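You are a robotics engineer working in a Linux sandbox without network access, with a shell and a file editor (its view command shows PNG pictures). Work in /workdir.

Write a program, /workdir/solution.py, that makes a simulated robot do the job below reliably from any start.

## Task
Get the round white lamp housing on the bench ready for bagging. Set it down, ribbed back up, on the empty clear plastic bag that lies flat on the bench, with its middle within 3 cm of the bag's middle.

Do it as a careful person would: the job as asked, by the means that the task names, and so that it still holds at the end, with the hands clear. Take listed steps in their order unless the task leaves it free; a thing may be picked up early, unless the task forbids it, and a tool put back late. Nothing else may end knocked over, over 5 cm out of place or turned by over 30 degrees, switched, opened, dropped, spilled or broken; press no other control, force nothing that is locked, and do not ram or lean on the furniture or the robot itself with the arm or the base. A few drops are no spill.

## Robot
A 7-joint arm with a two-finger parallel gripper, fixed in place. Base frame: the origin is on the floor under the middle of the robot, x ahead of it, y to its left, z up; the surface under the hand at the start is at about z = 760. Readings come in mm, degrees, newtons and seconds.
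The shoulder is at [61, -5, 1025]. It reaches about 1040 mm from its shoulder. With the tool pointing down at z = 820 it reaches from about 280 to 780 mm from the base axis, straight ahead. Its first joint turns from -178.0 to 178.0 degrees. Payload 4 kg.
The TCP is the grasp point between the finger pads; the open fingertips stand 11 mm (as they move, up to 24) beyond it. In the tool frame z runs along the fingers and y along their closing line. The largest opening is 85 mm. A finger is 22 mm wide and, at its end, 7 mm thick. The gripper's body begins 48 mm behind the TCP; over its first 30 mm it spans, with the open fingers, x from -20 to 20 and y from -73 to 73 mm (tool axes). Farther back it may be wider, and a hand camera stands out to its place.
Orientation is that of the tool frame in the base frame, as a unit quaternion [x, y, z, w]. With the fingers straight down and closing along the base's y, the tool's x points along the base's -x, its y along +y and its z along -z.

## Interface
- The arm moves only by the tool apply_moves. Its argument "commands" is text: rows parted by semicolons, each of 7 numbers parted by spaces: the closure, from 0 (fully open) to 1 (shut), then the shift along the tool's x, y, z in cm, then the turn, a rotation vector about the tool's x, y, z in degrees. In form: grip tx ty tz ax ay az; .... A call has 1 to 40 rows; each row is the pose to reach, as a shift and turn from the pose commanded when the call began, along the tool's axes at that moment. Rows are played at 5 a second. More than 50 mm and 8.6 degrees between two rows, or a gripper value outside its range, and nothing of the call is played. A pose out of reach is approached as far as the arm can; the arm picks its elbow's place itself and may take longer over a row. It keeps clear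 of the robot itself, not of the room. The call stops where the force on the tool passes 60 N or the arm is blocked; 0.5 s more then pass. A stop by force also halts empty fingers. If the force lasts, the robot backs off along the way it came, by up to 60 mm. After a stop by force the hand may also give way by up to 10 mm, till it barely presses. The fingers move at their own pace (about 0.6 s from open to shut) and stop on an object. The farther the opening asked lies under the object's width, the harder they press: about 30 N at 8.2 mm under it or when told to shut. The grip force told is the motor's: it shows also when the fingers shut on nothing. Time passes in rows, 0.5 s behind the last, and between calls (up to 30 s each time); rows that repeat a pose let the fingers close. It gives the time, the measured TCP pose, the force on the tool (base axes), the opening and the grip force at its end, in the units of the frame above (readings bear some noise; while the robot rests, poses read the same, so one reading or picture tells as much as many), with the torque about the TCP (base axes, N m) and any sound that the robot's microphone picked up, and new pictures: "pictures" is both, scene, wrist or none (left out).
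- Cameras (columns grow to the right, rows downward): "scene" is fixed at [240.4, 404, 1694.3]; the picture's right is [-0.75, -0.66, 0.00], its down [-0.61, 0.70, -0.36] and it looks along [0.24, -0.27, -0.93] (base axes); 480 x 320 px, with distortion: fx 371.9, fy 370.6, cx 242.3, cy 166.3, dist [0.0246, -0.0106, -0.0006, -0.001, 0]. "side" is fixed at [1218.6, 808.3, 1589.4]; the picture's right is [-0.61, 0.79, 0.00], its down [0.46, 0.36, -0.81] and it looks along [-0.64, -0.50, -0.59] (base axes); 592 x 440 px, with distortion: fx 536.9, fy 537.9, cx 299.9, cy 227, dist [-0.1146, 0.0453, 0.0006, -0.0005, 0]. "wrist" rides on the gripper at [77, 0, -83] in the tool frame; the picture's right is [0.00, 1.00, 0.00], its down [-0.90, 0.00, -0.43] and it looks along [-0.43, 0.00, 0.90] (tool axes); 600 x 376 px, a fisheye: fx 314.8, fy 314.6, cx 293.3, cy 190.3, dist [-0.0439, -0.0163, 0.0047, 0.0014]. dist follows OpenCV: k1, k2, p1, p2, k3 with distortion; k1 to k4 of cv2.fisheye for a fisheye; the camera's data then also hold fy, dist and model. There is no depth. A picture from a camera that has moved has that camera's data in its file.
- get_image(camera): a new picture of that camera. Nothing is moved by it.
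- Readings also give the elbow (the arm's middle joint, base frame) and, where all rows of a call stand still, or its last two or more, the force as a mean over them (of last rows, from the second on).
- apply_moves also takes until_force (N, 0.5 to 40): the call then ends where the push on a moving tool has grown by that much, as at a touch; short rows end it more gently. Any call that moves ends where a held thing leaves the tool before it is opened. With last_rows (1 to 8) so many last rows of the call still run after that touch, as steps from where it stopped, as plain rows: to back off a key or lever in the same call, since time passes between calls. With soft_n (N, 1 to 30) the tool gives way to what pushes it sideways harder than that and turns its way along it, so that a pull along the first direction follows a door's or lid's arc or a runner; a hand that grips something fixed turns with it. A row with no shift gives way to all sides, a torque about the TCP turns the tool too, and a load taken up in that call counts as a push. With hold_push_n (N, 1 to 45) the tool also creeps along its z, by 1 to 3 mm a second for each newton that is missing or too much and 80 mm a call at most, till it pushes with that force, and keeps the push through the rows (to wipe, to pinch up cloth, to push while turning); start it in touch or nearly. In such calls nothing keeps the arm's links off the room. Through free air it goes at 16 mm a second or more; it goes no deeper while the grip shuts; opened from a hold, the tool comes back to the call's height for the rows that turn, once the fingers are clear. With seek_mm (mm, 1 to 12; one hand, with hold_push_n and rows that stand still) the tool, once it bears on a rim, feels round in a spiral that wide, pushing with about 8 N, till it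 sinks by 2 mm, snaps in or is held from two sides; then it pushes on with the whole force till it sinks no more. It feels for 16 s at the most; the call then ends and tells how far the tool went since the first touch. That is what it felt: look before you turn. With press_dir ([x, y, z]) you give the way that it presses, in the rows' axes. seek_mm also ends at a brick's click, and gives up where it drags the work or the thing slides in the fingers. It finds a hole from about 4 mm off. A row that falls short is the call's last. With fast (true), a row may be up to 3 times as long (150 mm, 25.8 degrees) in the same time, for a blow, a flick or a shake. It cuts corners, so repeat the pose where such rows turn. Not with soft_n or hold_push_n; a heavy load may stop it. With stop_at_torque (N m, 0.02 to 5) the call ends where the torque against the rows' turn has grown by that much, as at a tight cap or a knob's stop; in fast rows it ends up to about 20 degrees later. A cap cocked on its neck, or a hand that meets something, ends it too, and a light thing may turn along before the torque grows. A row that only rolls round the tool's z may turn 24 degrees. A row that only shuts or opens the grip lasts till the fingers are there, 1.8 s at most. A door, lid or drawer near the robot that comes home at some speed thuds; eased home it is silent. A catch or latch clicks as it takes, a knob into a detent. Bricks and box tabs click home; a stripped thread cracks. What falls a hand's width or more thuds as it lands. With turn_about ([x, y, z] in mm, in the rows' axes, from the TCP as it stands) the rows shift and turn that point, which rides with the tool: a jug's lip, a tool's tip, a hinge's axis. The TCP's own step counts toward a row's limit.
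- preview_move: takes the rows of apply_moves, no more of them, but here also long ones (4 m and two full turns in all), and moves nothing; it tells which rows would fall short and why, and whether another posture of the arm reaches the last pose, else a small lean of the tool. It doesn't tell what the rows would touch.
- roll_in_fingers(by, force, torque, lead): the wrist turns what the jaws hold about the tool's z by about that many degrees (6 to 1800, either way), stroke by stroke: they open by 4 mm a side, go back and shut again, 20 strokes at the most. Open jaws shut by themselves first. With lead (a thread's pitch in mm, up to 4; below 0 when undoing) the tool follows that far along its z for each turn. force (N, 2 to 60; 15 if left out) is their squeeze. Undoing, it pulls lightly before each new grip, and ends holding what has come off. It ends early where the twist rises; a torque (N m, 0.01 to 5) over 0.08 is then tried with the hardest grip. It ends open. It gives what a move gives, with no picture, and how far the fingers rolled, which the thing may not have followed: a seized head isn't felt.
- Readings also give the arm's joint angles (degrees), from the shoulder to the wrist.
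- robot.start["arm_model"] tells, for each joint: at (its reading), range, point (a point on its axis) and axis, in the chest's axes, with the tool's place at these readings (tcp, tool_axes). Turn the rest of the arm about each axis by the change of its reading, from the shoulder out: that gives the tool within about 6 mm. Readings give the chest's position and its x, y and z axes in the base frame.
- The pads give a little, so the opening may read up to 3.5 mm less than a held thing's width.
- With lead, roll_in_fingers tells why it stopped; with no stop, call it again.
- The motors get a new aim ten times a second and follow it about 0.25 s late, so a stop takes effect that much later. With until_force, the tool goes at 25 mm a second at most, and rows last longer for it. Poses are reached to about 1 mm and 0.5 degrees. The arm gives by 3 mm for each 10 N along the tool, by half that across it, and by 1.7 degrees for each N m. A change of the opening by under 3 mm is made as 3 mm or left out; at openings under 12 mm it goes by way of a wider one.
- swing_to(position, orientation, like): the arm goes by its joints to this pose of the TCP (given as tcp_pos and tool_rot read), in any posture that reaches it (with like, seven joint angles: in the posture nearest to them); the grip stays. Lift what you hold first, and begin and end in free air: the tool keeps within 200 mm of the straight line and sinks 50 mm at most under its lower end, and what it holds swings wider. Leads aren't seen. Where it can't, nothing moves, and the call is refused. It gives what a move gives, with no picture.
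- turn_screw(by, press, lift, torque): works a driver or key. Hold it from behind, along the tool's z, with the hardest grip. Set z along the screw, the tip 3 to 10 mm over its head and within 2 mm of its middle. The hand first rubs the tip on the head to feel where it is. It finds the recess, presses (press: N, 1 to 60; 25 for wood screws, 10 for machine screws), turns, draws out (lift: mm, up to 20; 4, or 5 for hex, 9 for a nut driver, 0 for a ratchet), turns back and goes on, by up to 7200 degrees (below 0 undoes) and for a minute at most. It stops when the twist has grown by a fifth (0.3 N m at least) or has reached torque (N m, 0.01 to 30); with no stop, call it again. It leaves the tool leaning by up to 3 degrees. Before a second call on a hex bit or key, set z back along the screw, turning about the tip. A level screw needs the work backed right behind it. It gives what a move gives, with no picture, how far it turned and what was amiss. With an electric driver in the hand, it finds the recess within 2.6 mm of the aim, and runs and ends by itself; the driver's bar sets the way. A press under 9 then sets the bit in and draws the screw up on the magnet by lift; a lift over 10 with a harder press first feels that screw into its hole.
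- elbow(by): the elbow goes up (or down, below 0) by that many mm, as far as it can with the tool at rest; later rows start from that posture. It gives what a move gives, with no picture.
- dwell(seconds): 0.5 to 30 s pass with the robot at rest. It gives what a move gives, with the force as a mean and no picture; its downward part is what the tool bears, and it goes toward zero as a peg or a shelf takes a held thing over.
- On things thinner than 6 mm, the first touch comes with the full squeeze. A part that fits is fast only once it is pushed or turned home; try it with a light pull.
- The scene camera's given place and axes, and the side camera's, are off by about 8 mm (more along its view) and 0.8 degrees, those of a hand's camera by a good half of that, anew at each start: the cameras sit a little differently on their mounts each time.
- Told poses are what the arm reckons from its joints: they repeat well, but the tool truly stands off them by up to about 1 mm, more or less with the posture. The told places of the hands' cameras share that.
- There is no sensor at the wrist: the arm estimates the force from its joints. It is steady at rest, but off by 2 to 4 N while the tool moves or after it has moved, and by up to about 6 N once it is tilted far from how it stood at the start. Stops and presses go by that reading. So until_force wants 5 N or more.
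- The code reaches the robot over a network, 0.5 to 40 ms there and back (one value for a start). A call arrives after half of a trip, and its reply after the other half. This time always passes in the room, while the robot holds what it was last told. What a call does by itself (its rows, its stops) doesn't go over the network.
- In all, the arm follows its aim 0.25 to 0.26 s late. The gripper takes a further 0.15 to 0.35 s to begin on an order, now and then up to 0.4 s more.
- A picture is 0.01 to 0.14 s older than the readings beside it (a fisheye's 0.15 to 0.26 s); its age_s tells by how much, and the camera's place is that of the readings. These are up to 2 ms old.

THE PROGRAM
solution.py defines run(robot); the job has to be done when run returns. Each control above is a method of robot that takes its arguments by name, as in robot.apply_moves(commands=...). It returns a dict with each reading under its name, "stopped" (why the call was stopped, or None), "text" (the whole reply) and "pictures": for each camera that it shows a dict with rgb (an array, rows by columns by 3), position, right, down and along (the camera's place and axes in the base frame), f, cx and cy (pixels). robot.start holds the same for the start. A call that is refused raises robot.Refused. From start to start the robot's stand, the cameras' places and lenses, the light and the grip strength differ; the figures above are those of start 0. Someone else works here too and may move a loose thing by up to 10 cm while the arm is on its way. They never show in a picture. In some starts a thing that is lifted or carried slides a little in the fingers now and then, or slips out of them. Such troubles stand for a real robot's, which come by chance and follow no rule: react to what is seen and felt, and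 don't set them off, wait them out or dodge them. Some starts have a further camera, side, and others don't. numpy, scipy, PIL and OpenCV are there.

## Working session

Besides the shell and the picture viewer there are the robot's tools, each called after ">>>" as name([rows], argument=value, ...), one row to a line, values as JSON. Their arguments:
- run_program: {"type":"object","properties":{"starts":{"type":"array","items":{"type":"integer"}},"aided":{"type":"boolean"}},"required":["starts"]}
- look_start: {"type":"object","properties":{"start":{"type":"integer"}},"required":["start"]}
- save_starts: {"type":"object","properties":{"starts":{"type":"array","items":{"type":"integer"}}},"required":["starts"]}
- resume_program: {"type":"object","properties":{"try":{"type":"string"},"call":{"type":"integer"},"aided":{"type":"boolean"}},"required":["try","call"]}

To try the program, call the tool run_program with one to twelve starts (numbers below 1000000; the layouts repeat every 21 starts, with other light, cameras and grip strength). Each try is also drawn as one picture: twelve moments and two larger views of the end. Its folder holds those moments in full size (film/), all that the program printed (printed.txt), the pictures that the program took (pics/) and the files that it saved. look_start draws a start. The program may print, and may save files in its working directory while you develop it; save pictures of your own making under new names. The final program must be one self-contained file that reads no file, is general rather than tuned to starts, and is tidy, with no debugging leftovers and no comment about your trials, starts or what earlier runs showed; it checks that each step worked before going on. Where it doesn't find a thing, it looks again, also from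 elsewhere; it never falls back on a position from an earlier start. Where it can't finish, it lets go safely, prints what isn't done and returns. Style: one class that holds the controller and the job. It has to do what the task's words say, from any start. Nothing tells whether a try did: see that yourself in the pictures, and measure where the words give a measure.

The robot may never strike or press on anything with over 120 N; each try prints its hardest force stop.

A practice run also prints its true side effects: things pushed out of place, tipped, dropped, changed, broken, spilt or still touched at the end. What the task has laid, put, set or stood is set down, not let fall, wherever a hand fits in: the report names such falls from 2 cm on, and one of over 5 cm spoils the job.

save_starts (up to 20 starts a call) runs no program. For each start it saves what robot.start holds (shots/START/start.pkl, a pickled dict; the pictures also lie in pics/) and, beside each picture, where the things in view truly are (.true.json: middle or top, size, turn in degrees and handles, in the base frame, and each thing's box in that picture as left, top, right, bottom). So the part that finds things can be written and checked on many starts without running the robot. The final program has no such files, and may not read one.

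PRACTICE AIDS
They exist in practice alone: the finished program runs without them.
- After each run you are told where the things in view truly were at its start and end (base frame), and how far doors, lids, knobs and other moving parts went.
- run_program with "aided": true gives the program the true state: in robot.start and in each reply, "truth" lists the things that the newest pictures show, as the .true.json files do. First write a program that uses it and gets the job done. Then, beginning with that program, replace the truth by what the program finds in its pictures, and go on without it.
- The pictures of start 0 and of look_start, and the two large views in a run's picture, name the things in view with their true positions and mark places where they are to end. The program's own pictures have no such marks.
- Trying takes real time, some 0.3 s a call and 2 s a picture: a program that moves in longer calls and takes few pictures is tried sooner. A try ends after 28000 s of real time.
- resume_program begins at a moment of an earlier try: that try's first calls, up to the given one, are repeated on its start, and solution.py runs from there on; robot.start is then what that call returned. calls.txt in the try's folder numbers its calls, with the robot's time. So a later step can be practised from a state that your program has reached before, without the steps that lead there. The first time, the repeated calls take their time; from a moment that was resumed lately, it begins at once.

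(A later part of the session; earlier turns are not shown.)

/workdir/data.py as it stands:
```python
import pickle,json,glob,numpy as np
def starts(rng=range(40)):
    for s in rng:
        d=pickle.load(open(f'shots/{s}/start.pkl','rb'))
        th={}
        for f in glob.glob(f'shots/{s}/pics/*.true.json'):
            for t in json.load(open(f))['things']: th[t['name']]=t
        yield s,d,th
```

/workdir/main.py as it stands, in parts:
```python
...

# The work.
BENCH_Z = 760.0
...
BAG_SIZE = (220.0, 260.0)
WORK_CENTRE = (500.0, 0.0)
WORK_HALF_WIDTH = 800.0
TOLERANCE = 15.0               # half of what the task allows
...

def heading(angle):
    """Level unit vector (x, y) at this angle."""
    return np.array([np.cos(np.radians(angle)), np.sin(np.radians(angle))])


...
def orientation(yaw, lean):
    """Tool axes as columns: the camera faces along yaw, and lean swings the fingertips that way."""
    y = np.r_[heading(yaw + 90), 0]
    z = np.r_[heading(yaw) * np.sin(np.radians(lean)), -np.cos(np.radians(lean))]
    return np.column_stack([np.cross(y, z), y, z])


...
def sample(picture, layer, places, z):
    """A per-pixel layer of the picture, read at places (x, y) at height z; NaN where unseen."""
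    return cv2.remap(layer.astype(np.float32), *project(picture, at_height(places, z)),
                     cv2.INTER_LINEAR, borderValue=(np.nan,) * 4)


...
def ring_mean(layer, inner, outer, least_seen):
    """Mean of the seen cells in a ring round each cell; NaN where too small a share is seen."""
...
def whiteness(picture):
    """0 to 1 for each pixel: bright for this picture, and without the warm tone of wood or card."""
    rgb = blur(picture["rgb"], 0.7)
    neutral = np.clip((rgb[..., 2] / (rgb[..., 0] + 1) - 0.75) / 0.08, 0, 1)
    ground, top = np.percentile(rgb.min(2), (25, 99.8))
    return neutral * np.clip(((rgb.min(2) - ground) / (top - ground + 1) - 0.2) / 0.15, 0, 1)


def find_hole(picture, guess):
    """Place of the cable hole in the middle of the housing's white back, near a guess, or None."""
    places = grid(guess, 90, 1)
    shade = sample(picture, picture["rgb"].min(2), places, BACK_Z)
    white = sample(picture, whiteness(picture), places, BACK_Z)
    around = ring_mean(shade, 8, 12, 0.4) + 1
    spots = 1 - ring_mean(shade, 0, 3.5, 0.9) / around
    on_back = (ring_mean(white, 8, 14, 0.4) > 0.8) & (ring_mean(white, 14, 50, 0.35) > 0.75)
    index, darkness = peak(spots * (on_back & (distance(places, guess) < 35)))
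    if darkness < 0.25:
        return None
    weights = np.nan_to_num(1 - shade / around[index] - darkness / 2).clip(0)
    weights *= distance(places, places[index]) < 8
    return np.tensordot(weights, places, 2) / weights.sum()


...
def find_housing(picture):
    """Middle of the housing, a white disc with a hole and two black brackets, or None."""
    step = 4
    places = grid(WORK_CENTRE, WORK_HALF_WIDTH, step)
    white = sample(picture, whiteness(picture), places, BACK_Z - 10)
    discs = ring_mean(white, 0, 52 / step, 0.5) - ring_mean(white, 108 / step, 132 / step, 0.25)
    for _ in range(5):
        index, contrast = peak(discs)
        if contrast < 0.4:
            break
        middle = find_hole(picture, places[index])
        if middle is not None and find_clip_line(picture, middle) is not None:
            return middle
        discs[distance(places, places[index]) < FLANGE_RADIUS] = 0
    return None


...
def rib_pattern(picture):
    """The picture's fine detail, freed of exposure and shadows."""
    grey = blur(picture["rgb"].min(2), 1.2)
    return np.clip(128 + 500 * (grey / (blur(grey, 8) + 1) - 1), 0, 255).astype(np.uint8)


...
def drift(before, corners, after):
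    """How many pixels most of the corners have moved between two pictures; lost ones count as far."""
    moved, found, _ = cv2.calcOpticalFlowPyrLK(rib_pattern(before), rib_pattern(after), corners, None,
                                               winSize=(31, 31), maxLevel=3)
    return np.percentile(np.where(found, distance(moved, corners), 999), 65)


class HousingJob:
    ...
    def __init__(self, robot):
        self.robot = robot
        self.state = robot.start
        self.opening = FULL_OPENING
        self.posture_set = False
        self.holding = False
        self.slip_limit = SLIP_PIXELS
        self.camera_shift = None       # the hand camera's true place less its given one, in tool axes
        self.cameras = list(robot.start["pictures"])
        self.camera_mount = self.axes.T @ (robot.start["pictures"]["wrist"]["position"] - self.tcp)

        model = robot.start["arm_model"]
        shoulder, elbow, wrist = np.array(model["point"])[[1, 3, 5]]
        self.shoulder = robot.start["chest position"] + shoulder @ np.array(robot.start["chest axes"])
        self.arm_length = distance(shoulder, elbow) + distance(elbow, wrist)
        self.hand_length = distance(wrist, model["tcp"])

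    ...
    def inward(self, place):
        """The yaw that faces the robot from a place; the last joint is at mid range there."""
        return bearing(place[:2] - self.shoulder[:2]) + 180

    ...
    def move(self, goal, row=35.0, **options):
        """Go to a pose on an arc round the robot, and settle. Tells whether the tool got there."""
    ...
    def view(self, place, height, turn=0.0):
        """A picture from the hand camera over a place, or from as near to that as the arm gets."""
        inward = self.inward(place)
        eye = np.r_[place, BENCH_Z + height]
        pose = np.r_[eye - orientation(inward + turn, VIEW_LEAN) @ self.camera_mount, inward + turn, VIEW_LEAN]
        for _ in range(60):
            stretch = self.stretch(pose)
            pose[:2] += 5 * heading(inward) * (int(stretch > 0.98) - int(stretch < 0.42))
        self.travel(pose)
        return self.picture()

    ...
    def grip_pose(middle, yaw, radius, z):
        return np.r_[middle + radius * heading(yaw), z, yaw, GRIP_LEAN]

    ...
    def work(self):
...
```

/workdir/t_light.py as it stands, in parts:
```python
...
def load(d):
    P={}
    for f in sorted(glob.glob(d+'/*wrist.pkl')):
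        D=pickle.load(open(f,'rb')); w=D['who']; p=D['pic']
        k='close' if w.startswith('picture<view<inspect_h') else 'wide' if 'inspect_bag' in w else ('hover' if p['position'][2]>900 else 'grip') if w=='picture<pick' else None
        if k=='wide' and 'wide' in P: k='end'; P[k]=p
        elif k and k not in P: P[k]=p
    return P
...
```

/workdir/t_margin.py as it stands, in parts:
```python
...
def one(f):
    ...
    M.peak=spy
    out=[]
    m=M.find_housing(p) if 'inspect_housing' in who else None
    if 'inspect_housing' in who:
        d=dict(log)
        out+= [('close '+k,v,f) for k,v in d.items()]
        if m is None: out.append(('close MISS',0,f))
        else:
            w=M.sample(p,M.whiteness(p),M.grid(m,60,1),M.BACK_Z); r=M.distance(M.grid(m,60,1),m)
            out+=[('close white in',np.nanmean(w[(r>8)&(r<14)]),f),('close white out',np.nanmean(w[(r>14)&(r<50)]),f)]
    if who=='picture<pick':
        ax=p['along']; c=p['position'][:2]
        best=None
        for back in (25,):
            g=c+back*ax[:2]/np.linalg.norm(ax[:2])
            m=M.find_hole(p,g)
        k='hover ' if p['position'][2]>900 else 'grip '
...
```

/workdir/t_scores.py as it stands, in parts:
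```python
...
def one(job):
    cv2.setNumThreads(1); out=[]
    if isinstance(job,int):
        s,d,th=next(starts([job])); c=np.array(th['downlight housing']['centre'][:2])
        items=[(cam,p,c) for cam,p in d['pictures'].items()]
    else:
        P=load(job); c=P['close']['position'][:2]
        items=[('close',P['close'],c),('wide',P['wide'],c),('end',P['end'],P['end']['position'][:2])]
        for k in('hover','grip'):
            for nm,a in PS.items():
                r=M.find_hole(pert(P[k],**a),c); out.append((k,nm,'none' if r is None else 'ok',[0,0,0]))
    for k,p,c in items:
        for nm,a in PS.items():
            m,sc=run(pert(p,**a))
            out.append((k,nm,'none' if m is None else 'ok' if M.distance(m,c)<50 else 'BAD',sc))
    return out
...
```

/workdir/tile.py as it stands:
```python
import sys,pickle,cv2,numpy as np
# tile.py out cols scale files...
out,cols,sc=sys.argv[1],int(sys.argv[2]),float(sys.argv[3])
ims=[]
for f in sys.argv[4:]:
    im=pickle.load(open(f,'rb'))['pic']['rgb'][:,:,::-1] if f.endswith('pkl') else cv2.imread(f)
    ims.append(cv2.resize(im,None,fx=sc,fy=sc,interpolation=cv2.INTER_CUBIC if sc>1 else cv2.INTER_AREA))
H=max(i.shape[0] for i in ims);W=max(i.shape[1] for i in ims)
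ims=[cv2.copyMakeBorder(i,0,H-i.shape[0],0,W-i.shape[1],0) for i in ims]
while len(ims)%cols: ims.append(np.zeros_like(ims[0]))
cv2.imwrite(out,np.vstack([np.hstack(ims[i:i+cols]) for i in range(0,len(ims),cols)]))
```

```bash
cd /workdir && python - <<'EOF'
s=open('main.py').read()
def rep(a,b):
    global s
    assert s.count(a)==1,a
    s=s.replace(a,b)
rep('- 0.2) / 0.15, 0, 1)','- 0.27) / 0.15, 0, 1)')
rep('if contrast < 0.4:','if contrast < 0.6:')
rep('if darkness < 0.25:','if darkness < 0.3:')
open('main.py','w').write(s)
s=open('t_light.py').read()
s=s.replace("        if k=='wide' and","        if k=='close': P['last']=p\n        if k=='wide' and")
open('t_light.py','w').write(s)
s=open('t_scores.py').read()
s=s.replace("('wide',P['wide'],c),","('wide',P['wide'],c),('last',P['last'],P['last']['position'][:2]),")
open('t_scores.py','w').write(s)
EOF
python t_scores.py; python t_light.py 'runs/009_*' 'runs/010_*' 'runs/015_*' | tail -1; python t_margin.py 'runs/010_*' 'runs/015_*' | grep "white\|fit"
```

```text
('close', 'ok') {'plain': 28, 'coldbright': 28, 'warmdark': 28} min [0.99 0.78 0.32] med [0.99 0.9  0.39]
('end', 'none') {'coldbright': 1}
('end', 'ok') {'plain': 28, 'coldbright': 27, 'warmdark': 28} min [0.78 0.54 0.29] med [0.95 0.68 0.34]
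('grip', 'ok') {'plain': 28, 'coldbright': 28, 'warmdark': 28} min [0 0 0] med [0. 0. 0.]
('hover', 'ok') {'plain': 28, 'coldbright': 28, 'warmdark': 28} min [0 0 0] med [0. 0. 0.]
('last', 'ok') {'plain': 28, 'coldbright': 28, 'warmdark': 28} min [0.8  0.57 0.34] med [0.95 0.7  0.38]
('scene', 'ok') {'plain': 40, 'coldbright': 40, 'warmdark': 40} min [0.82 0.49 0.13] med [0.99 0.74 0.26]
('side', 'none') {'warmdark': 1}
('side', 'ok') {'plain': 40, 'coldbright': 40, 'warmdark': 39} min [0.97 0.4  0.11] med [0.99 0.74 0.21]
('wide', 'none') {'plain': 1, 'coldbright': 1, 'warmdark': 1}
('wide', 'ok') {'plain': 27, 'coldbright': 27, 'warmdark': 27} min [0.99 0.39 0.14] med [1.   0.57 0.18]
('wrist', 'BAD') {'plain': 1} 1 [[0.64, 0.39, 0.11]]
('wrist', 'none') {'plain': 10, 'coldbright': 11, 'warmdark': 11}
('wrist', 'ok') {'plain': 29, 'coldbright': 29, 'warmdark': 29} min [0.95 0.31 0.11] med [1.   0.49 0.2 ]
28 Counter()
bag fit covered          n= 25 min 1.05 (015_start303/045) p10 1.14 med 1.20
bag fit other            n= 47 min 0.95 (010_start11/011) p10 1.00 med 1.18
close white in           n=144 min 1.00 (010_start10/003) p10 1.00 med 1.00
close white out          n=144 min 1.00 (010_start10/003) p10 1.00 med 1.00
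grip white in            n= 41 min 0.91 (010_start18/018) p10 0.92 med 0.95
grip white out           n= 41 min 0.86 (015_start303/018) p10 0.90 med 0.92
hover white in           n= 47 min 0.96 (010_start18/013) p10 0.98 med 0.99
hover white out          n= 47 min 0.97 (010_start10/013) p10 0.98 med 0.99
wide white in            n= 25 min 1.00 (010_start10/079) p10 1.00 med 1.00
wide white out           n= 25 min 1.00 (010_start10/079) p10 1.00 med 1.00
```

```bash
cd /workdir && python - <<'EOF'
s=open('main.py').read()
def rep(a,b):
    global s
    assert s.count(a)==1,a
    s=s.replace(a,b)
rep('- 0.27) / 0.15, 0, 1)','- 0.25) / 0.15, 0, 1)')
rep('8, 14, 0.4) > 0.8) & (ring_mean(white, 14, 50, 0.35) > 0.75)','8, 14, 0.4) > 0.75) & (ring_mean(white, 14, 50, 0.35) > 0.7)')
old=s[s.index('# The work.'):s.index('def heading')]
new='''# The things.
BENCH_Z = 760.0
BACK_Z = BENCH_Z + 36.0        # height of the housing's ribbed back
FLANGE_RADIUS = 86.0
BRACKET_RADIUS = 66.0          # from the housing's middle to each clip bracket
BRACKET_WIDTH = 36.0
BAG_SIZE = (220.0, 260.0)

# The job.
TOLERANCE = 15.0               # half of what the task allows
ROUNDS = 24                    # of looking, gripping and carrying
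TOUCH_FORCE = 7.0

# The grip. Radii are those of the TCP from the housing's middle.
FULL_OPENING = 85.0
APPROACH_OPENING = 60.0
GRIP_LEAN = 10.0
GRIP_Z = BENCH_Z + 30.5        # the shut fingertips just reach the flange
HOVER_Z = BENCH_Z + 95.0
HOVER_RADIUS = 66.0            # the hand camera sees both the hole and the bracket
DESCENT_RADIUS = 88.0          # the fingers pass outside the wall
SEAT_RADIUS = 73.5             # the open fingers are sure to touch the wall
HELD_RADIUS = 80.0             # the shut fingers lie against the wall

# Carrying, and drawing in a housing that lies too far off to be gripped.
CARRY_CLEARANCE = 14.0
CARRY_STEP = 45.0
SLIP_PIXELS = 6.0
HOOK_LEAN = -45.0
HOOK_RADIUS = 105.0
HOOK_STROKE = 150.0

# The views. Heights are those of the hand camera over the bench.
SEARCH_HALF_WIDTH = 800.0      # a square that holds all the arm can reach ahead of it
SEARCH_CENTRE = (520.0, 0.0)
VIEW_LEAN = -15.0
CLOSE_HEIGHT = 260.0
WIDE_HEIGHT = 430.0
SURVEY = [(480, 0), (480, 45), (720, 45), (720, 0), (720, -45), (480, -45)]  # distance, bearing


'''
s=s.replace(old,new).replace('WORK_CENTRE','SEARCH_CENTRE').replace('WORK_HALF_WIDTH','SEARCH_HALF_WIDTH')
open('main.py','w').write(s)
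EOF
python t_scores.py | cut -c1-150; sed -n '/# Handling/,$p' main.py; awk 'length>110' main.py; python -m pyflakes main.py 2>&1 | head
```

```text
('close', 'ok') {'plain': 28, 'coldbright': 28, 'warmdark': 28} min [0.99 0.78 0.32] med [0.99 0.9  0.39]
('end', 'none') {'coldbright': 1}
('end', 'ok') {'plain': 28, 'coldbright': 27, 'warmdark': 28} min [0.75 0.54 0.29] med [0.94 0.68 0.34]
('grip', 'ok') {'plain': 28, 'coldbright': 28, 'warmdark': 28} min [0 0 0] med [0. 0. 0.]
('hover', 'ok') {'plain': 28, 'coldbright': 28, 'warmdark': 28} min [0 0 0] med [0. 0. 0.]
('last', 'BAD') {'coldbright': 1} 1 [[0.9, 0.42, 0.28]]
('last', 'ok') {'plain': 28, 'coldbright': 27, 'warmdark': 28} min [0.77 0.57 0.34] med [0.95 0.7  0.38]
('scene', 'ok') {'plain': 40, 'coldbright': 40, 'warmdark': 40} min [0.82 0.49 0.13] med [0.99 0.74 0.26]
('side', 'none') {'warmdark': 1}
('side', 'ok') {'plain': 40, 'coldbright': 40, 'warmdark': 39} min [0.97 0.4  0.11] med [0.99 0.74 0.21]
('wide', 'none') {'plain': 1, 'coldbright': 1, 'warmdark': 1}
('wide', 'ok') {'plain': 27, 'coldbright': 27, 'warmdark': 27} min [0.99 0.39 0.14] med [1.   0.57 0.18]
('wrist', 'BAD') {'plain': 1} 1 [[0.66, 0.41, 0.11]]
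('wrist', 'none') {'plain': 10, 'coldbright': 11, 'warmdark': 11}
('wrist', 'ok') {'plain': 29, 'coldbright': 29, 'warmdark': 29} min [0.95 0.31 0.11] med [1.   0.49 0.2 ]
    # Handling

    @staticmethod
    def grip_pose(middle, yaw, radius, z):
        return np.r_[middle + radius * heading(yaw), z, yaw, GRIP_LEAN]

    def draw_in(self, middle, yaw):
        """Slide the housing along yaw into gripping reach, with the open fingers hooked behind it."""
        behind = middle - HOOK_RADIUS * heading(yaw)
        self.travel(np.r_[behind, HOVER_Z, yaw, HOOK_LEAN])
        if self.move(np.r_[behind, GRIP_Z, yaw, HOOK_LEAN], row=5, until_force=TOUCH_FORCE + 2):
            goal = self.pose + (*(HOOK_STROKE * heading(yaw)), 0, 0, 0)
            self.move(goal, row=5, until_force=2 * TOUCH_FORCE, soft_n=4)

    def pick(self, middle, yaw):
        """Grip the bracket that lies along yaw. Gives the housing's middle and a picture, or None."""
        self.travel(self.grip_pose(middle, yaw, HOVER_RADIUS, HOVER_Z))
        picture = self.picture()
        middle = find_hole(picture, middle)
        line = None if middle is None else find_clip_line(picture, middle)
        if line is None or abs(wrap(2 * (line - yaw)) / 2) > 6:
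            return None

        self.opening = APPROACH_OPENING
        self.move(self.grip_pose(middle, yaw, DESCENT_RADIUS, BACK_Z + 38), row=10)
        for radius in (DESCENT_RADIUS, SEAT_RADIUS):
            if not self.move(self.grip_pose(middle, yaw, radius, GRIP_Z), row=4, until_force=TOUCH_FORCE + 2):
                return None
        self.holding = True
        self.set_opening(0.0)

        picture = self.picture()
        expected = self.tcp[:2] - HELD_RADIUS * heading(yaw)
        middle = find_hole(picture, expected)
        on_bracket = abs(self.state["gripper_width"] - BRACKET_WIDTH) < 4
        if middle is None or not on_bracket or distance(middle, expected) > 10:
            return None
        return middle, picture

    def carry(self, middle, reference, goal):
        """Lift the housing and bring it over the goal in short steps; stop early if it slips."""
        corners = back_corners(reference, middle)
        start = self.pose + (0, 0, CARRY_CLEARANCE, 0, 0)
        steps = int(distance(middle, goal) / CARRY_STEP) + 1
        for step, pose in enumerate(np.linspace(start, start + (*(goal - middle), 0, 0, 0), steps + 1)):
            arrived = self.move(pose, row=12)
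            if (not arrived or abs(self.state["gripper_width"] - BRACKET_WIDTH) > 4
                    or drift(reference, corners, self.picture()) > self.slip_limit):
                print("The housing has shifted in the fingers; setting it down for a new grip.")
                if step == 0:
                    self.slip_limit += SLIP_PIXELS / 2    # weak fingers let it sag at every lift
                return

    def let_go(self):
        """Lower what is held until it rests, open the fingers and rise. Tells whether the hand is clear."""
        if self.holding:
            if self.state["gripper_width"] > BRACKET_WIDTH - 8 and self.tcp[2] > GRIP_Z + 3:
                self.move(self.pose + (0, 0, GRIP_Z - 5 - self.tcp[2], 0, 0), row=3, until_force=TOUCH_FORCE)
            self.set_opening(APPROACH_OPENING)
            if self.state["gripper_width"] < BRACKET_WIDTH + 10:
                return False
            self.holding = False
        if self.tcp[2] < HOVER_Z - 10:
            self.move(self.pose + (*(5 * heading(self.pose[3])), HOVER_Z - self.tcp[2], 0, 0), row=12)
        self.opening = FULL_OPENING
        return self.tcp[2] >= HOVER_Z - 10

    # The job

    def work(self):
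        pictures = self.robot.start["pictures"].values()
        housing_leads, bag_leads = self.spot(find_housing, pictures), self.spot(find_bag, pictures)
        for _ in range(ROUNDS):
            housing, line = self.locate("housing", find_housing, self.inspect_housing, housing_leads)
            bag, picture = self.locate("bag", find_bag, self.inspect_bag, bag_leads)
            housing_leads, bag_leads = [housing], [bag]
            resting = find_hole(picture, bag)
            if resting is not None and distance([resting, housing], bag).max() < TOLERANCE:
                print(f"Done: the housing lies on the bag, {distance(resting, bag):.0f} mm from its middle.")
                return

            inward = self.inward((housing + bag) / 2)
            yaw = inward + wrap(2 * (line - inward)) / 2
            if self.stretch(self.grip_pose(housing, yaw, HOVER_RADIUS, HOVER_Z)) > 0.99:
                self.draw_in(housing, bearing(bag - housing))
            elif held := self.pick(housing, yaw):
                self.carry(*held, bag)
                housing_leads = [self.tcp[:2] - HELD_RADIUS * heading(yaw)]
            if not self.let_go():
                raise RuntimeError("the hand didn't come clear of it")
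        raise RuntimeError("no attempt brought it there")

    def run(self):
        try:
            self.work()
        except (RuntimeError, self.robot.Refused) as trouble:
            self.let_go()
            print(f"Not done: the housing isn't known to lie in the middle of the bag; {trouble}.")


def run(robot):
    HousingJob(robot).run()
        pose = np.r_[eye - orientation(inward + turn, VIEW_LEAN) @ self.camera_mount, inward + turn, VIEW_LEAN]
python3.13: No module named pyflakes
```

```bash
cd /workdir && python - <<'EOF'
s=open('main.py').read()
def rep(a,b):
    global s
    assert s.count(a)==1,a
    s=s.replace(a,b)
rep('np.clip(((rgb.min(2) - ground) / (top - ground + 1) - 0.25) / 0.15, 0, 1)','np.clip((rgb.min(2) - ground) / (top - ground + 1), 0, 1)')
rep('white = sample(picture, whiteness(picture), places, BACK_Z)','white = sample(picture, whiteness(picture) > 0.3, places, BACK_Z)')
rep('white = sample(picture, whiteness(picture), places, BACK_Z - 10)','white = sample(picture, np.clip(whiteness(picture) * 2.5 - 0.6, 0, 1), places, BACK_Z - 10)')
rep('''        inward = self.inward(place)
        eye = np.r_[place, BENCH_Z + height]
        pose = np.r_[eye - orientation(inward + turn, VIEW_LEAN) @ self.camera_mount, inward + turn, VIEW_LEAN]
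''','''        inward = self.inward(place)
        eye, angles = np.r_[place, BENCH_Z + height], (inward + turn, VIEW_LEAN)
        pose = np.r_[eye - orientation(*angles) @ self.camera_mount, angles]
''')
open('main.py','w').write(s)
s=open('t_margin.py').read()
s=s.replace('M.whiteness(p),','M.whiteness(p)>0.3,')
open('t_margin.py','w').write(s)
EOF
python t_scores.py | cut -c1-150; python t_margin.py 'runs/010_*' 'runs/015_*' | grep "white\|fit\|close"
```

```text
('close', 'ok') {'plain': 28, 'coldbright': 28, 'warmdark': 28} min [0.99 0.78 0.32] med [0.99 0.9  0.39]
('end', 'ok') {'plain': 28, 'coldbright': 28, 'warmdark': 28} min [0.81 0.47 0.29] med [0.96 0.68 0.34]
('grip', 'ok') {'plain': 28, 'coldbright': 28, 'warmdark': 28} min [0 0 0] med [0. 0. 0.]
('hover', 'ok') {'plain': 28, 'coldbright': 28, 'warmdark': 28} min [0 0 0] med [0. 0. 0.]
('last', 'ok') {'plain': 28, 'coldbright': 28, 'warmdark': 28} min [0.85 0.57 0.34] med [0.96 0.7  0.38]
('scene', 'ok') {'plain': 40, 'coldbright': 40, 'warmdark': 40} min [0.82 0.49 0.13] med [0.99 0.74 0.26]
('side', 'ok') {'plain': 40, 'coldbright': 40, 'warmdark': 40} min [0.92 0.4  0.11] med [0.99 0.74 0.21]
('wide', 'none') {'plain': 1, 'coldbright': 1, 'warmdark': 1}
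('wide', 'ok') {'plain': 27, 'coldbright': 27, 'warmdark': 27} min [0.99 0.39 0.14] med [1.   0.57 0.18]
('wrist', 'none') {'plain': 11, 'coldbright': 11, 'warmdark': 11}
('wrist', 'ok') {'plain': 29, 'coldbright': 29, 'warmdark': 29} min [0.92 0.31 0.11] med [0.99 0.49 0.2 ]
bag fit covered          n= 25 min 1.05 (015_start303/045) p10 1.14 med 1.20
bag fit other            n= 47 min 0.95 (010_start11/011) p10 1.00 med 1.18
close find_clip_line     n=144 min 0.34 (015_start303/043) p10 0.36 med 0.39
close find_hole          n=144 min 0.64 (010_start11/043) p10 0.71 med 0.90
close find_housing       n=144 min 0.94 (010_start11/043) p10 0.96 med 0.99
close white in           n=144 min 1.00 (010_start10/003) p10 1.00 med 1.00
close white out          n=144 min 1.00 (010_start10/047) p10 1.00 med 1.00
grip white in            n= 41 min 0.93 (010_start18/018) p10 0.95 med 0.97
grip white out           n= 41 min 0.91 (015_start303/018) p10 0.93 med 0.94
hover white in           n= 47 min 0.98 (010_start18/013) p10 0.99 med 1.00
hover white out          n= 47 min 0.98 (010_start10/013) p10 0.99 med 0.99
wide white in            n= 25 min 1.00 (010_start10/079) p10 1.00 med 1.00
wide white out           n= 25 min 1.00 (010_start10/079) p10 1.00 med 1.00
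```

```bash
cd /workdir && python - <<'EOF'
s=open('main.py').read()
def rep(a,b):
    global s
    assert s.count(a)==1,a
    s=s.replace(a,b)
rep('''        self.move(self.grip_pose(middle, yaw, DESCENT_RADIUS, BACK_Z + 38), row=10)
        for radius in (DESCENT_RADIUS, SEAT_RADIUS):
            if not self.move(self.grip_pose(middle, yaw, radius, GRIP_Z), row=4, until_force=TOUCH_FORCE + 2):
''','''        for radius, z in ((DESCENT_RADIUS, BACK_Z + 38), (DESCENT_RADIUS, GRIP_Z), (SEAT_RADIUS, GRIP_Z)):
            if not self.move(self.grip_pose(middle, yaw, radius, z), row=4, until_force=TOUCH_FORCE + 2):
''')
rep('"The housing has shifted in the fingers; setting it down for a new grip."','"The housing has slipped or snagged; setting it down before going on."')
rep('''        self.posture_set = False
''','''        self.posture_set = False       # whether the arm has swung into its elbow-up posture
''')
rep('''    def work(self):
''','''    def work(self):
        """Look, move the housing and look again, until it is seen to rest in the bag's middle."""
''')
open('main.py','w').write(s)
EOF
cp main.py solution.py && python -c "import solution" && grep -n "open(\|pickle\|truth" solution.py; wc -l solution.py
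```

```text
540 solution.py
```

>>> run_program(starts=[2001,3117,4242,5380,6491,7523,8664,9705,10816,21937,33058,44179])

```text
start 2001: the program ran to its end; ended at 68 s after 45 calls; force stops 0; side effects: none; picture: runs/019_start2001/film.png
truly, at the start (base frame, mm): downlight housing middle [568.0, 422.0, 781.0], turned 140.0 degrees; polybag middle [450.0, 44.0, 760.0]; spring clip middle [629.0, 371.0, 783.0], turned to -0.0 degrees (shut 0.0, open 145.0); spring clip middle [508.0, 473.0, 785.0], turned to -0.0 degrees (shut 0.0, open 145.0)
truly, at the end (base frame, mm): downlight housing middle [449.0, 42.0, 780.0], turned 140.0 degrees; polybag middle [450.0, 44.0, 760.0]; spring clip middle [388.0, 93.0, 783.0], turned to -0.0 degrees (shut 0.0, open 145.0); spring clip middle [509.0, -9.0, 783.0], turned to -0.0 degrees (shut 0.0, open 145.0)
truly, parts that move: spring clip turns from 0 (shut) to 145 (open) degrees: -0 at the start, -0 to -0 on the way, -0 at the end; spring clip turns from 0 (shut) to 145 (open) degrees: -0 at the start, -0 to -0 on the way, -0 at the end; spring clip turns from 0 (shut) to 145 (open) degrees: -0 at the start, -0 to -0 on the way, -0 at the end; spring clip turns from 0 (shut) to 145 (open) degrees: -0 at the start, -0 to -0 on the way, -0 at the end; spring clip turns from 0 (shut) to 145 (open) degrees: -0 at the start, -0 to -0 on the way, -0 at the end; spring clip turns from 0 (shut) to 145 (open) degrees: -0 at the start, -0 to -0 on the way, -0 at the end; spring clip turns from 0 (shut) to 145 (open) degrees: -0 at the start, -0 to -0 on the way, -0 at the end; spring clip turns from 0 (shut) to 145 (open) degrees: -0 at the start, -0 to -0 on the way, -0 at the end
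Done: the housing lies on the bag, 2 mm from its middle.

start 3117: the program ran to its end; ended at 95 s after 61 calls; force stops 0; side effects: none; picture: runs/019_start3117/film.png
truly, at the start (base frame, mm): downlight housing middle [618.0, 422.0, 781.0], turned 140.0 degrees; polybag middle [500.0, 44.0, 760.0]; spring clip middle [558.0, 473.0, 785.0], turned to -0.0 degrees (shut 0.0, open 145.0); spring clip middle [679.0, 371.0, 783.0], turned to -0.0 degrees (shut 0.0, open 145.0)
truly, at the end (base frame, mm): downlight housing middle [501.0, 45.0, 780.0], turned 139.0 degrees; polybag middle [500.0, 44.0, 760.0]; spring clip middle [442.0, 97.0, 783.0], turned to -0.0 degrees (shut 0.0, open 145.0); spring clip middle [561.0, -7.0, 783.0], turned to -0.0 degrees (shut 0.0, open 145.0)
truly, parts that move: spring clip turns from 0 (shut) to 145 (open) degrees: -0 at the start, -0 to -0 on the way, -0 at the end; spring clip turns from 0 (shut) to 145 (open) degrees: -0 at the start, -0 to -0 on the way, -0 at the end; spring clip turns from 0 (shut) to 145 (open) degrees: -0 at the start, -0 to -0 on the way, -0 at the end; spring clip turns from 0 (shut) to 145 (open) degrees: -0 at the start, -0 to -0 on the way, -0 at the end; spring clip turns from 0 (shut) to 145 (open) degrees: -0 at the start, -0 to -0 on the way, -0 at the end; spring clip turns from 0 (shut) to 145 (open) degrees: -0 at the start, -0 to -0 on the way, -0 at the end; spring clip turns from 0 (shut) to 145 (open) degrees: -0 at the start, -0 to -0 on the way, -0 at the end; spring clip turns from 0 (shut) to 145 (open) degrees: -0 at the start, -0 to -0 on the way, -0 at the end
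The housing has slipped or snagged; setting it down before going on.
Done: the housing lies on the bag, 5 mm from its middle.

start 4242: the program ran to its end; ended at 68 s after 45 calls; force stops 0; side effects: none; picture: runs/019_start4242/film.png
truly, at the start (base frame, mm): downlight housing middle [568.0, 422.0, 781.0], turned 140.0 degrees; polybag middle [450.0, 44.0, 760.0]; spring clip middle [629.0, 371.0, 783.0], turned to -0.0 degrees (shut 0.0, open 145.0)
truly, at the end (base frame, mm): downlight housing middle [450.0, 42.0, 780.0], turned 140.0 degrees; polybag middle [450.0, 44.0, 760.0]; spring clip middle [390.0, 93.0, 783.0], turned to -0.0 degrees (shut 0.0, open 145.0); spring clip middle [511.0, -9.0, 783.0], turned to -0.0 degrees (shut 0.0, open 145.0)
truly, parts that move: spring clip turns from 0 (shut) to 145 (open) degrees: -0 at the start, -0 to -0 on the way, -0 at the end; spring clip turns from 0 (shut) to 145 (open) degrees: -0 at the start, -0 to -0 on the way, -0 at the end; spring clip turns from 0 (shut) to 145 (open) degrees: -0 at the start, -0 to -0 on the way, -0 at the end; spring clip turns from 0 (shut) to 145 (open) degrees: -0 at the start, -0 to -0 on the way, -0 at the end; spring clip turns from 0 (shut) to 145 (open) degrees: -0 at the start, -0 to -0 on the way, -0 at the end; spring clip turns from 0 (shut) to 145 (open) degrees: -0 at the start, -0 to -0 on the way, -0 at the end; spring clip turns from 0 (shut) to 145 (open) degrees: -0 at the start, -0 to -0 on the way, -0 at the end; spring clip turns from 0 (shut) to 145 (open) degrees: -0 at the start, -0 to -0 on the way, -0 at the end
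Done: the housing lies on the bag, 2 mm from its middle.

start 5380: the program ran to its end; ended at 94 s after 61 calls; force stops 0; side effects: none; picture: runs/019_start5380/film.png
truly, at the start (base frame, mm): downlight housing middle [618.0, 422.0, 781.0], turned 140.0 degrees; polybag middle [500.0, 44.0, 760.0]
truly, at the end (base frame, mm): downlight housing middle [498.0, 44.0, 780.0], turned 140.0 degrees; polybag middle [500.0, 44.0, 760.0]; spring clip middle [438.0, 95.0, 783.0], turned to -0.0 degrees (shut 0.0, open 145.0); spring clip middle [559.0, -7.0, 783.0], turned to -0.0 degrees (shut 0.0, open 145.0)
truly, parts that move: spring clip turns from 0 (shut) to 145 (open) degrees: -0 at the start, -0 to -0 on the way, -0 at the end; spring clip turns from 0 (shut) to 145 (open) degrees: -0 at the start, -0 to -0 on the way, -0 at the end; spring clip turns from 0 (shut) to 145 (open) degrees: -0 at the start, -0 to -0 on the way, -0 at the end; spring clip turns from 0 (shut) to 145 (open) degrees: -0 at the start, -0 to -0 on the way, -0 at the end; spring clip turns from 0 (shut) to 145 (open) degrees: -0 at the start, -0 to -0 on the way, -0 at the end; spring clip turns from 0 (shut) to 145 (open) degrees: -0 at the start, -0 to -0 on the way, -0 at the end; spring clip turns from 0 (shut) to 145 (open) degrees: -0 at the start, -0 to -0 on the way, -0 at the end; spring clip turns from 0 (shut) to 145 (open) degrees: -0 at the start, -0 to -0 on the way, -0 at the end
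The housing has slipped or snagged; setting it down before going on.
Done: the housing lies on the bag, 3 mm from its middle.

start 6491: the program ran to its end; ended at 68 s after 45 calls; force stops 0; side effects: none; picture: runs/019_start6491/film.png
truly, at the start (base frame, mm): downlight housing middle [618.0, 372.0, 781.0], turned 140.0 degrees; polybag middle [500.0, -6.0, 760.0]; spring clip middle [558.0, 423.0, 785.0], turned to -0.0 degrees (shut 0.0, open 145.0); spring clip middle [679.0, 321.0, 783.0], turned to -0.0 degrees (shut 0.0, open 145.0)
truly, at the end (base frame, mm): downlight housing middle [498.0, -7.0, 780.0], turned 140.0 degrees; polybag middle [500.0, -6.0, 760.0]; spring clip middle [438.0, 43.0, 783.0], turned to -0.0 degrees (shut 0.0, open 145.0); spring clip middle [559.0, -58.0, 783.0], turned to -0.0 degrees (shut 0.0, open 145.0)
truly, parts that move: spring clip turns from 0 (shut) to 145 (open) degrees: -0 at the start, -0 to -0 on the way, -0 at the end; spring clip turns from 0 (shut) to 145 (open) degrees: -0 at the start, -0 to -0 on the way, -0 at the end; spring clip turns from 0 (shut) to 145 (open) degrees: -0 at the start, -0 to -0 on the way, -0 at the end; spring clip turns from 0 (shut) to 145 (open) degrees: -0 at the start, -0 to -0 on the way, -0 at the end; spring clip turns from 0 (shut) to 145 (open) degrees: -0 at the start, -0 to -0 on the way, -0 at the end; spring clip turns from 0 (shut) to 145 (open) degrees: -0 at the start, -0 to -0 on the way, -0 at the end; spring clip turns from 0 (shut) to 145 (open) degrees: -0 at the start, -0 to -0 on the way, -0 at the end; spring clip turns from 0 (shut) to 145 (open) degrees: -0 at the start, -0 to -0 on the way, -0 at the end
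Done: the housing lies on the bag, 2 mm from its middle.

start 7523: the program ran to its end; ended at 66 s after 45 calls; force stops 0; side effects: none; picture: runs/019_start7523/film.png
truly, at the start (base frame, mm): downlight housing middle [618.0, 372.0, 781.0], turned 140.0 degrees; polybag middle [500.0, -6.0, 760.0]; spring clip middle [558.0, 423.0, 785.0], turned to -0.0 degrees (shut 0.0, open 145.0)
truly, at the end (base frame, mm): downlight housing middle [502.0, -10.0, 780.0], turned 139.0 degrees; polybag middle [500.0, -6.0, 760.0]; spring clip middle [442.0, 42.0, 783.0], turned to -0.0 degrees (shut 0.0, open 145.0); spring clip middle [562.0, -62.0, 783.0], turned to -0.0 degrees (shut 0.0, open 145.0)
truly, parts that move: spring clip turns from 0 (shut) to 145 (open) degrees: -0 at the start, -0 to -0 on the way, -0 at the end; spring clip turns from 0 (shut) to 145 (open) degrees: -0 at the start, -0 to -0 on the way, -0 at the end; spring clip turns from 0 (shut) to 145 (open) degrees: -0 at the start, -0 to -0 on the way, -0 at the end; spring clip turns from 0 (shut) to 145 (open) degrees: -0 at the start, -0 to -0 on the way, -0 at the end; spring clip turns from 0 (shut) to 145 (open) degrees: -0 at the start, -0 to -0 on the way, -0 at the end; spring clip turns from 0 (shut) to 145 (open) degrees: -0 at the start, -0 to -0 on the way, -0 at the end; spring clip turns from 0 (shut) to 145 (open) degrees: -0 at the start, -0 to -0 on the way, -0 at the end; spring clip turns from 0 (shut) to 145 (open) degrees: -0 at the start, -0 to -0 on the way, -0 at the end
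Done: the housing lies on the bag, 2 mm from its middle.

start 8664: the program ran to its end; ended at 144 s after 95 calls; force stops 0; side effects: none; picture: runs/019_start8664/film.png
truly, at the start (base frame, mm): downlight housing middle [618.0, 372.0, 781.0], turned 140.0 degrees; polybag middle [500.0, -6.0, 760.0]; spring clip middle [679.0, 321.0, 783.0], turned to -0.0 degrees (shut 0.0, open 145.0); spring clip middle [558.0, 423.0, 785.0], turned to -0.0 degrees (shut 0.0, open 145.0)
truly, at the end (base frame, mm): downlight housing middle [499.0, -8.0, 780.0], turned 145.0 degrees; polybag middle [500.0, -6.0, 760.0]; spring clip middle [434.0, 38.0, 783.0], turned to -0.0 degrees (shut 0.0, open 145.0); spring clip middle [563.0, -54.0, 783.0], turned to -0.0 degrees (shut 0.0, open 145.0)
truly, parts that move: spring clip turns from 0 (shut) to 145 (open) degrees: -0 at the start, -0 to -0 on the way, -0 at the end; spring clip turns from 0 (shut) to 145 (open) degrees: -0 at the start, -0 to -0 on the way, -0 at the end; spring clip turns from 0 (shut) to 145 (open) degrees: -0 at the start, -0 to -0 on the way, -0 at the end; spring clip turns from 0 (shut) to 145 (open) degrees: -0 at the start, -0 to -0 on the way, -0 at the end; spring clip turns from 0 (shut) to 145 (open) degrees: -0 at the start, -0 to -0 on the way, -0 at the end; spring clip turns from 0 (shut) to 145 (open) degrees: -0 at the start, -0 to -0 on the way, -0 at the end; spring clip turns from 0 (shut) to 145 (open) degrees: -0 at the start, -0 to -0 on the way, -0 at the end; spring clip turns from 0 (shut) to 145 (open) degrees: -0 at the start, -0 to -0 on the way, -0 at the end
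The housing has slipped or snagged; setting it down before going on.
The housing has slipped or snagged; setting it down before going on.
The housing has slipped or snagged; setting it down before going on.
Done: the housing lies on the bag, 1 mm from its middle.

start 9705: the program ran to its end; ended at 67 s after 45 calls; force stops 0; side effects: none; picture: runs/019_start9705/film.png
truly, at the start (base frame, mm): downlight housing middle [568.0, 422.0, 781.0], turned 140.0 degrees; polybag middle [450.0, 44.0, 760.0]; spring clip middle [508.0, 473.0, 785.0], turned to -0.0 degrees (shut 0.0, open 145.0); spring clip middle [629.0, 371.0, 783.0], turned to -0.0 degrees (shut 0.0, open 145.0)
truly, at the end (base frame, mm): downlight housing middle [453.0, 37.0, 780.0], turned 139.0 degrees; polybag middle [450.0, 44.0, 760.0]; spring clip middle [393.0, 89.0, 783.0], turned to -0.0 degrees (shut 0.0, open 145.0); spring clip middle [513.0, -15.0, 783.0], turned to -0.0 degrees (shut 0.0, open 145.0)
truly, parts that move: spring clip turns from 0 (shut) to 145 (open) degrees: -0 at the start, -0 to -0 on the way, -0 at the end; spring clip turns from 0 (shut) to 145 (open) degrees: -0 at the start, -0 to -0 on the way, -0 at the end; spring clip turns from 0 (shut) to 145 (open) degrees: -0 at the start, -0 to -0 on the way, -0 at the end; spring clip turns from 0 (shut) to 145 (open) degrees: -0 at the start, -0 to -0 on the way, -0 at the end; spring clip turns from 0 (shut) to 145 (open) degrees: -0 at the start, -0 to -0 on the way, -0 at the end; spring clip turns from 0 (shut) to 145 (open) degrees: -0 at the start, -0 to -0 on the way, -0 at the end; spring clip turns from 0 (shut) to 145 (open) degrees: -0 at the start, -0 to -0 on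 the way, -0 at the end; spring clip turns from 0 (shut) to 145 (open) degrees: -0 at the start, -0 to -0 on the way, -0 at the end
Done: the housing lies on the bag, 4 mm from its middle.

start 10816: the program ran to its end; ended at 66 s after 45 calls; force stops 0; side effects: none; picture: runs/019_start10816/film.png
truly, at the start (base frame, mm): downlight housing middle [618.0, 422.0, 781.0], turned 140.0 degrees; polybag middle [500.0, 44.0, 760.0]; spring clip middle [558.0, 473.0, 785.0], turned to -0.0 degrees (shut 0.0, open 145.0); spring clip middle [679.0, 371.0, 783.0], turned to -0.0 degrees (shut 0.0, open 145.0)
truly, at the end (base frame, mm): downlight housing middle [498.0, 44.0, 780.0], turned 139.0 degrees; polybag middle [500.0, 44.0, 760.0]; spring clip middle [438.0, 96.0, 783.0], turned to -0.0 degrees (shut 0.0, open 145.0); spring clip middle [558.0, -7.0, 783.0], turned to -0.0 degrees (shut 0.0, open 145.0)
truly, parts that move: spring clip turns from 0 (shut) to 145 (open) degrees: -0 at the start, -0 to -0 on the way, -0 at the end; spring clip turns from 0 (shut) to 145 (open) degrees: -0 at the start, -0 to -0 on the way, -0 at the end; spring clip turns from 0 (shut) to 145 (open) degrees: -0 at the start, -0 to -0 on the way, -0 at the end; spring clip turns from 0 (shut) to 145 (open) degrees: -0 at the start, -0 to -0 on the way, -0 at the end; spring clip turns from 0 (shut) to 145 (open) degrees: -0 at the start, -0 to -0 on the way, -0 at the end; spring clip turns from 0 (shut) to 145 (open) degrees: -0 at the start, -0 to -0 on the way, -0 at the end; spring clip turns from 0 (shut) to 145 (open) degrees: -0 at the start, -0 to -0 on the way, -0 at the end; spring clip turns from 0 (shut) to 145 (open) degrees: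 -0 at the start, -0 to -0 on the way, -0 at the end
Done: the housing lies on the bag, 3 mm from its middle.

start 21937: the program ran to its end; ended at 67 s after 45 calls; force stops 0; side effects: none; picture: runs/019_start21937/film.png
truly, at the start (base frame, mm): downlight housing middle [618.0, 422.0, 781.0], turned 140.0 degrees; polybag middle [500.0, 44.0, 760.0]; spring clip middle [679.0, 371.0, 783.0], turned to -0.0 degrees (shut 0.0, open 145.0); spring clip middle [558.0, 473.0, 785.0], turned to -0.0 degrees (shut 0.0, open 145.0)
truly, at the end (base frame, mm): downlight housing middle [502.0, 38.0, 780.0], turned 138.0 degrees; polybag middle [500.0, 44.0, 760.0]; spring clip middle [443.0, 91.0, 783.0], turned to -0.0 degrees (shut 0.0, open 145.0); spring clip middle [562.0, -14.0, 783.0], turned to -0.0 degrees (shut 0.0, open 145.0)
truly, parts that move: spring clip turns from 0 (shut) to 145 (open) degrees: -0 at the start, -0 to -0 on the way, -0 at the end; spring clip turns from 0 (shut) to 145 (open) degrees: -0 at the start, -0 to -0 on the way, -0 at the end; spring clip turns from 0 (shut) to 145 (open) degrees: -0 at the start, -0 to -0 on the way, -0 at the end; spring clip turns from 0 (shut) to 145 (open) degrees: -0 at the start, -0 to -0 on the way, -0 at the end; spring clip turns from 0 (shut) to 145 (open) degrees: -0 at the start, -0 to -0 on the way, -0 at the end; spring clip turns from 0 (shut) to 145 (open) degrees: -0 at the start, -0 to -0 on the way, -0 at the end; spring clip turns from 0 (shut) to 145 (open) degrees: -0 at the start, -0 to -0 on the way, -0 at the end; spring clip turns from 0 (shut) to 145 (open) degrees: -0 at the start, -0 to -0 on the way, -0 at the end
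Done: the housing lies on the bag, 3 mm from its middle.

start 33058: the program ran to its end; ended at 147 s after 95 calls; force stops 0; side effects: none; picture: runs/019_start33058/film.png
truly, at the start (base frame, mm): downlight housing middle [618.0, 422.0, 781.0], turned 140.0 degrees; polybag middle [500.0, 44.0, 760.0]; spring clip middle [558.0, 473.0, 785.0], turned to -0.0 degrees (shut 0.0, open 145.0); spring clip middle [679.0, 371.0, 783.0], turned to -0.0 degrees (shut 0.0, open 145.0)
truly, at the end (base frame, mm): downlight housing middle [496.0, 42.0, 780.0], turned 146.0 degrees; polybag middle [500.0, 44.0, 760.0]; spring clip middle [430.0, 86.0, 783.0], turned to -0.0 degrees (shut 0.0, open 145.0); spring clip middle [562.0, -2.0, 783.0], turned to -0.0 degrees (shut 0.0, open 145.0)
truly, parts that move: spring clip turns from 0 (shut) to 145 (open) degrees: -0 at the start, -0 to -0 on the way, -0 at the end; spring clip turns from 0 (shut) to 145 (open) degrees: -0 at the start, -0 to -0 on the way, -0 at the end; spring clip turns from 0 (shut) to 145 (open) degrees: -0 at the start, -0 to -0 on the way, -0 at the end; spring clip turns from 0 (shut) to 145 (open) degrees: -0 at the start, -0 to -0 on the way, -0 at the end; spring clip turns from 0 (shut) to 145 (open) degrees: -0 at the start, -0 to -0 on the way, -0 at the end; spring clip turns from 0 (shut) to 145 (open) degrees: -0 at the start, -0 to -0 on the way, -0 at the end; spring clip turns from 0 (shut) to 145 (open) degrees: -0 at the start, -0 to -0 on the way, -0 at the end; spring clip turns from 0 (shut) to 145 (open) degrees: -0 at the start, -0 to -0 on the way, -0 at the end
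The housing has slipped or snagged; setting it down before going on.
The housing has slipped or snagged; setting it down before going on.
The housing has slipped or snagged; setting it down before going on.
The housing has slipped or snagged; setting it down before going on.
Done: the housing lies on the bag, 4 mm from its middle.

start 44179: the program ran to its end; ended at 121 s after 77 calls; force stops 0; side effects: none; picture: runs/019_start44179/film.png
truly, at the start (base frame, mm): downlight housing middle [618.0, 372.0, 781.0], turned 140.0 degrees; polybag middle [500.0, -6.0, 760.0]; spring clip middle [558.0, 423.0, 785.0], turned to -0.0 degrees (shut 0.0, open 145.0); spring clip middle [679.0, 321.0, 783.0], turned to -0.0 degrees (shut 0.0, open 145.0)
truly, at the end (base frame, mm): downlight housing middle [502.0, -9.0, 780.0], turned 138.0 degrees; polybag middle [500.0, -6.0, 760.0]; spring clip middle [443.0, 43.0, 783.0], turned to -0.0 degrees (shut 0.0, open 145.0); spring clip middle [561.0, -62.0, 783.0], turned to -0.0 degrees (shut 0.0, open 145.0)
truly, parts that move: spring clip turns from 0 (shut) to 145 (open) degrees: -0 at the start, -0 to -0 on the way, -0 at the end; spring clip turns from 0 (shut) to 145 (open) degrees: -0 at the start, -0 to -0 on the way, -0 at the end; spring clip turns from 0 (shut) to 145 (open) degrees: -0 at the start, -0 to -0 on the way, -0 at the end; spring clip turns from 0 (shut) to 145 (open) degrees: -0 at the start, -0 to -0 on the way, -0 at the end; spring clip turns from 0 (shut) to 145 (open) degrees: -0 at the start, -0 to -0 on the way, -0 at the end; spring clip turns from 0 (shut) to 145 (open) degrees: -0 at the start, -0 to -0 on the way, -0 at the end; spring clip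 turns from 0 (shut) to 145 (open) degrees: -0 at the start, -0 to -0 on the way, -0 at the end; spring clip turns from 0 (shut) to 145 (open) degrees: -0 at the start, -0 to -0 on the way, -0 at the end
The housing has slipped or snagged; setting it down before going on.
The housing has slipped or snagged; setting it down before going on.
Done: the housing lies on the bag, 1 mm from its middle.
```

```bash
cd /workdir && python tile.py v1.png 4 0.6 $(for d in runs/019_*; do ls $d/pics/*wrist.png | tail -1; done); ls runs/019_start3117 runs/019_start3117/pics | head -20 | tr '\n' ' '; echo; head -c 500 runs/019_start3117/calls.txt; cmp main.py solution.py && echo same
```

```text
runs/019_start3117: calls.txt film film.png pics printed.txt solution.py  runs/019_start3117/pics: 000_scene.json 000_scene.png 000_side.json 000_side.png 000_wrist.json 000_wrist.png 004_wrist.json 004_wrist.png 006_wrist.json 006_wrist.png 009_wrist.json 
1 11.8 s swing_to
2 13.0 s apply_moves
3 13.0 s get_image
4 15.4 s apply_moves
5 15.4 s get_image
6 17.8 s apply_moves
7 17.8 s get_image
8 20.2 s apply_moves
9 20.2 s get_image
10 24.1 s apply_moves
11 24.1 s get_image
12 29.4 s apply_moves
13 29.4 s get_image
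14 32.2 s apply_moves
15 35.3 s apply_moves
16 37.0 s apply_moves
17 39.0 s apply_moves
18 39.0 s get_image
19 40.9 s apply_moves
20 40.9 s get_image
21 42.1 s apply_moves
22 43.6 s apply_moves
23 45.5 s apply_moves
24 48.9 s apply_moves
same
```

View /workdir/v1.png

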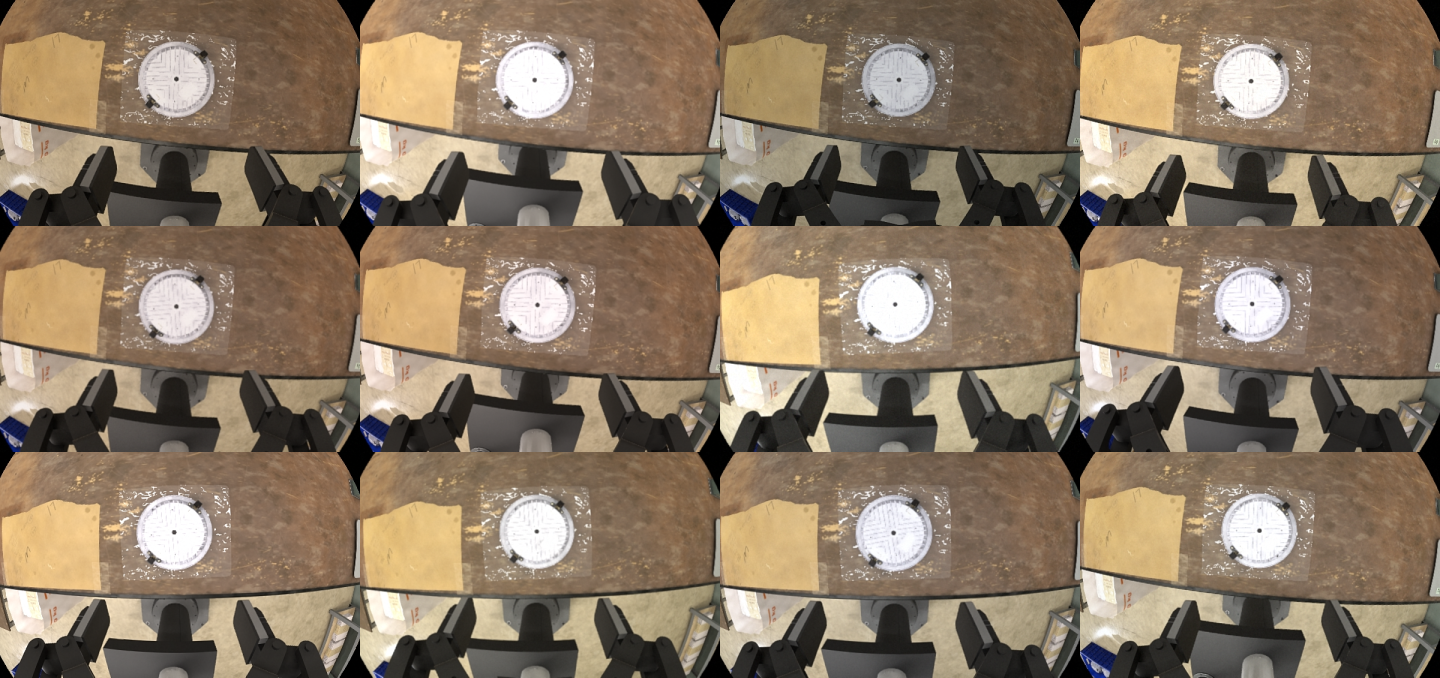

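```bash
cd /workdir && cat > t_ev.py <<'EOF'
import glob,cv2,numpy as np,json
import main as M
ims=[]
for s in (3117,5380,8664,33058,44179):
    d=f'runs/019_start{s}'
    fs=sorted(glob.glob(d+'/pics/*wrist.png')); ref=None; out=[]
    for f in fs:
        j=json.load(open(f[:-3]+'json')); j=j.get('camera',j) if isinstance(j.get('camera'),dict) else j
        z=j['position'][2]; p=dict(rgb=cv2.imread(f)[:,:,::-1].copy())
        if z>895: ref=None; continue
        if ref is None:
            ref=p; m=np.zeros(p['rgb'].shape[:2],np.uint8); m[20:200,170:430]=1
            c=cv2.goodFeaturesToTrack(M.rib_pattern(p),40,.03,15,mask=m,blockSize=9); out.append('|')
        else:
            v=M.drift(ref,c,p); out.append('%.0f'%v)
            if v>5 and s in(3117,5380): ims+=[ref['rgb'][:,:,::-1],p['rgb'][:,:,::-1]]
    print(s,' '.join(out))
cv2.imwrite('v1.png',cv2.resize(np.vstack([np.hstack(ims[i:i+2]) for i in range(0,len(ims),2)]),None,fx=.8,fy=.8))
EOF
python t_ev.py
```

```text
3117 | 23 | 0 0 0 0 0 0 0 0 1 0
5380 | 0 0 15 | 0 0 0 0 0 0 0 0
8664 | 0 26 | 0 0 0 0 0 16 | 0 20 | 0 0 0 0
33058 | 15 | 0 0 27 | 0 29 | 0 0 0 0 0 0 0 12
44179 | 0 0 14 | 0 15 | 0 0 0 0 0 0 0
```

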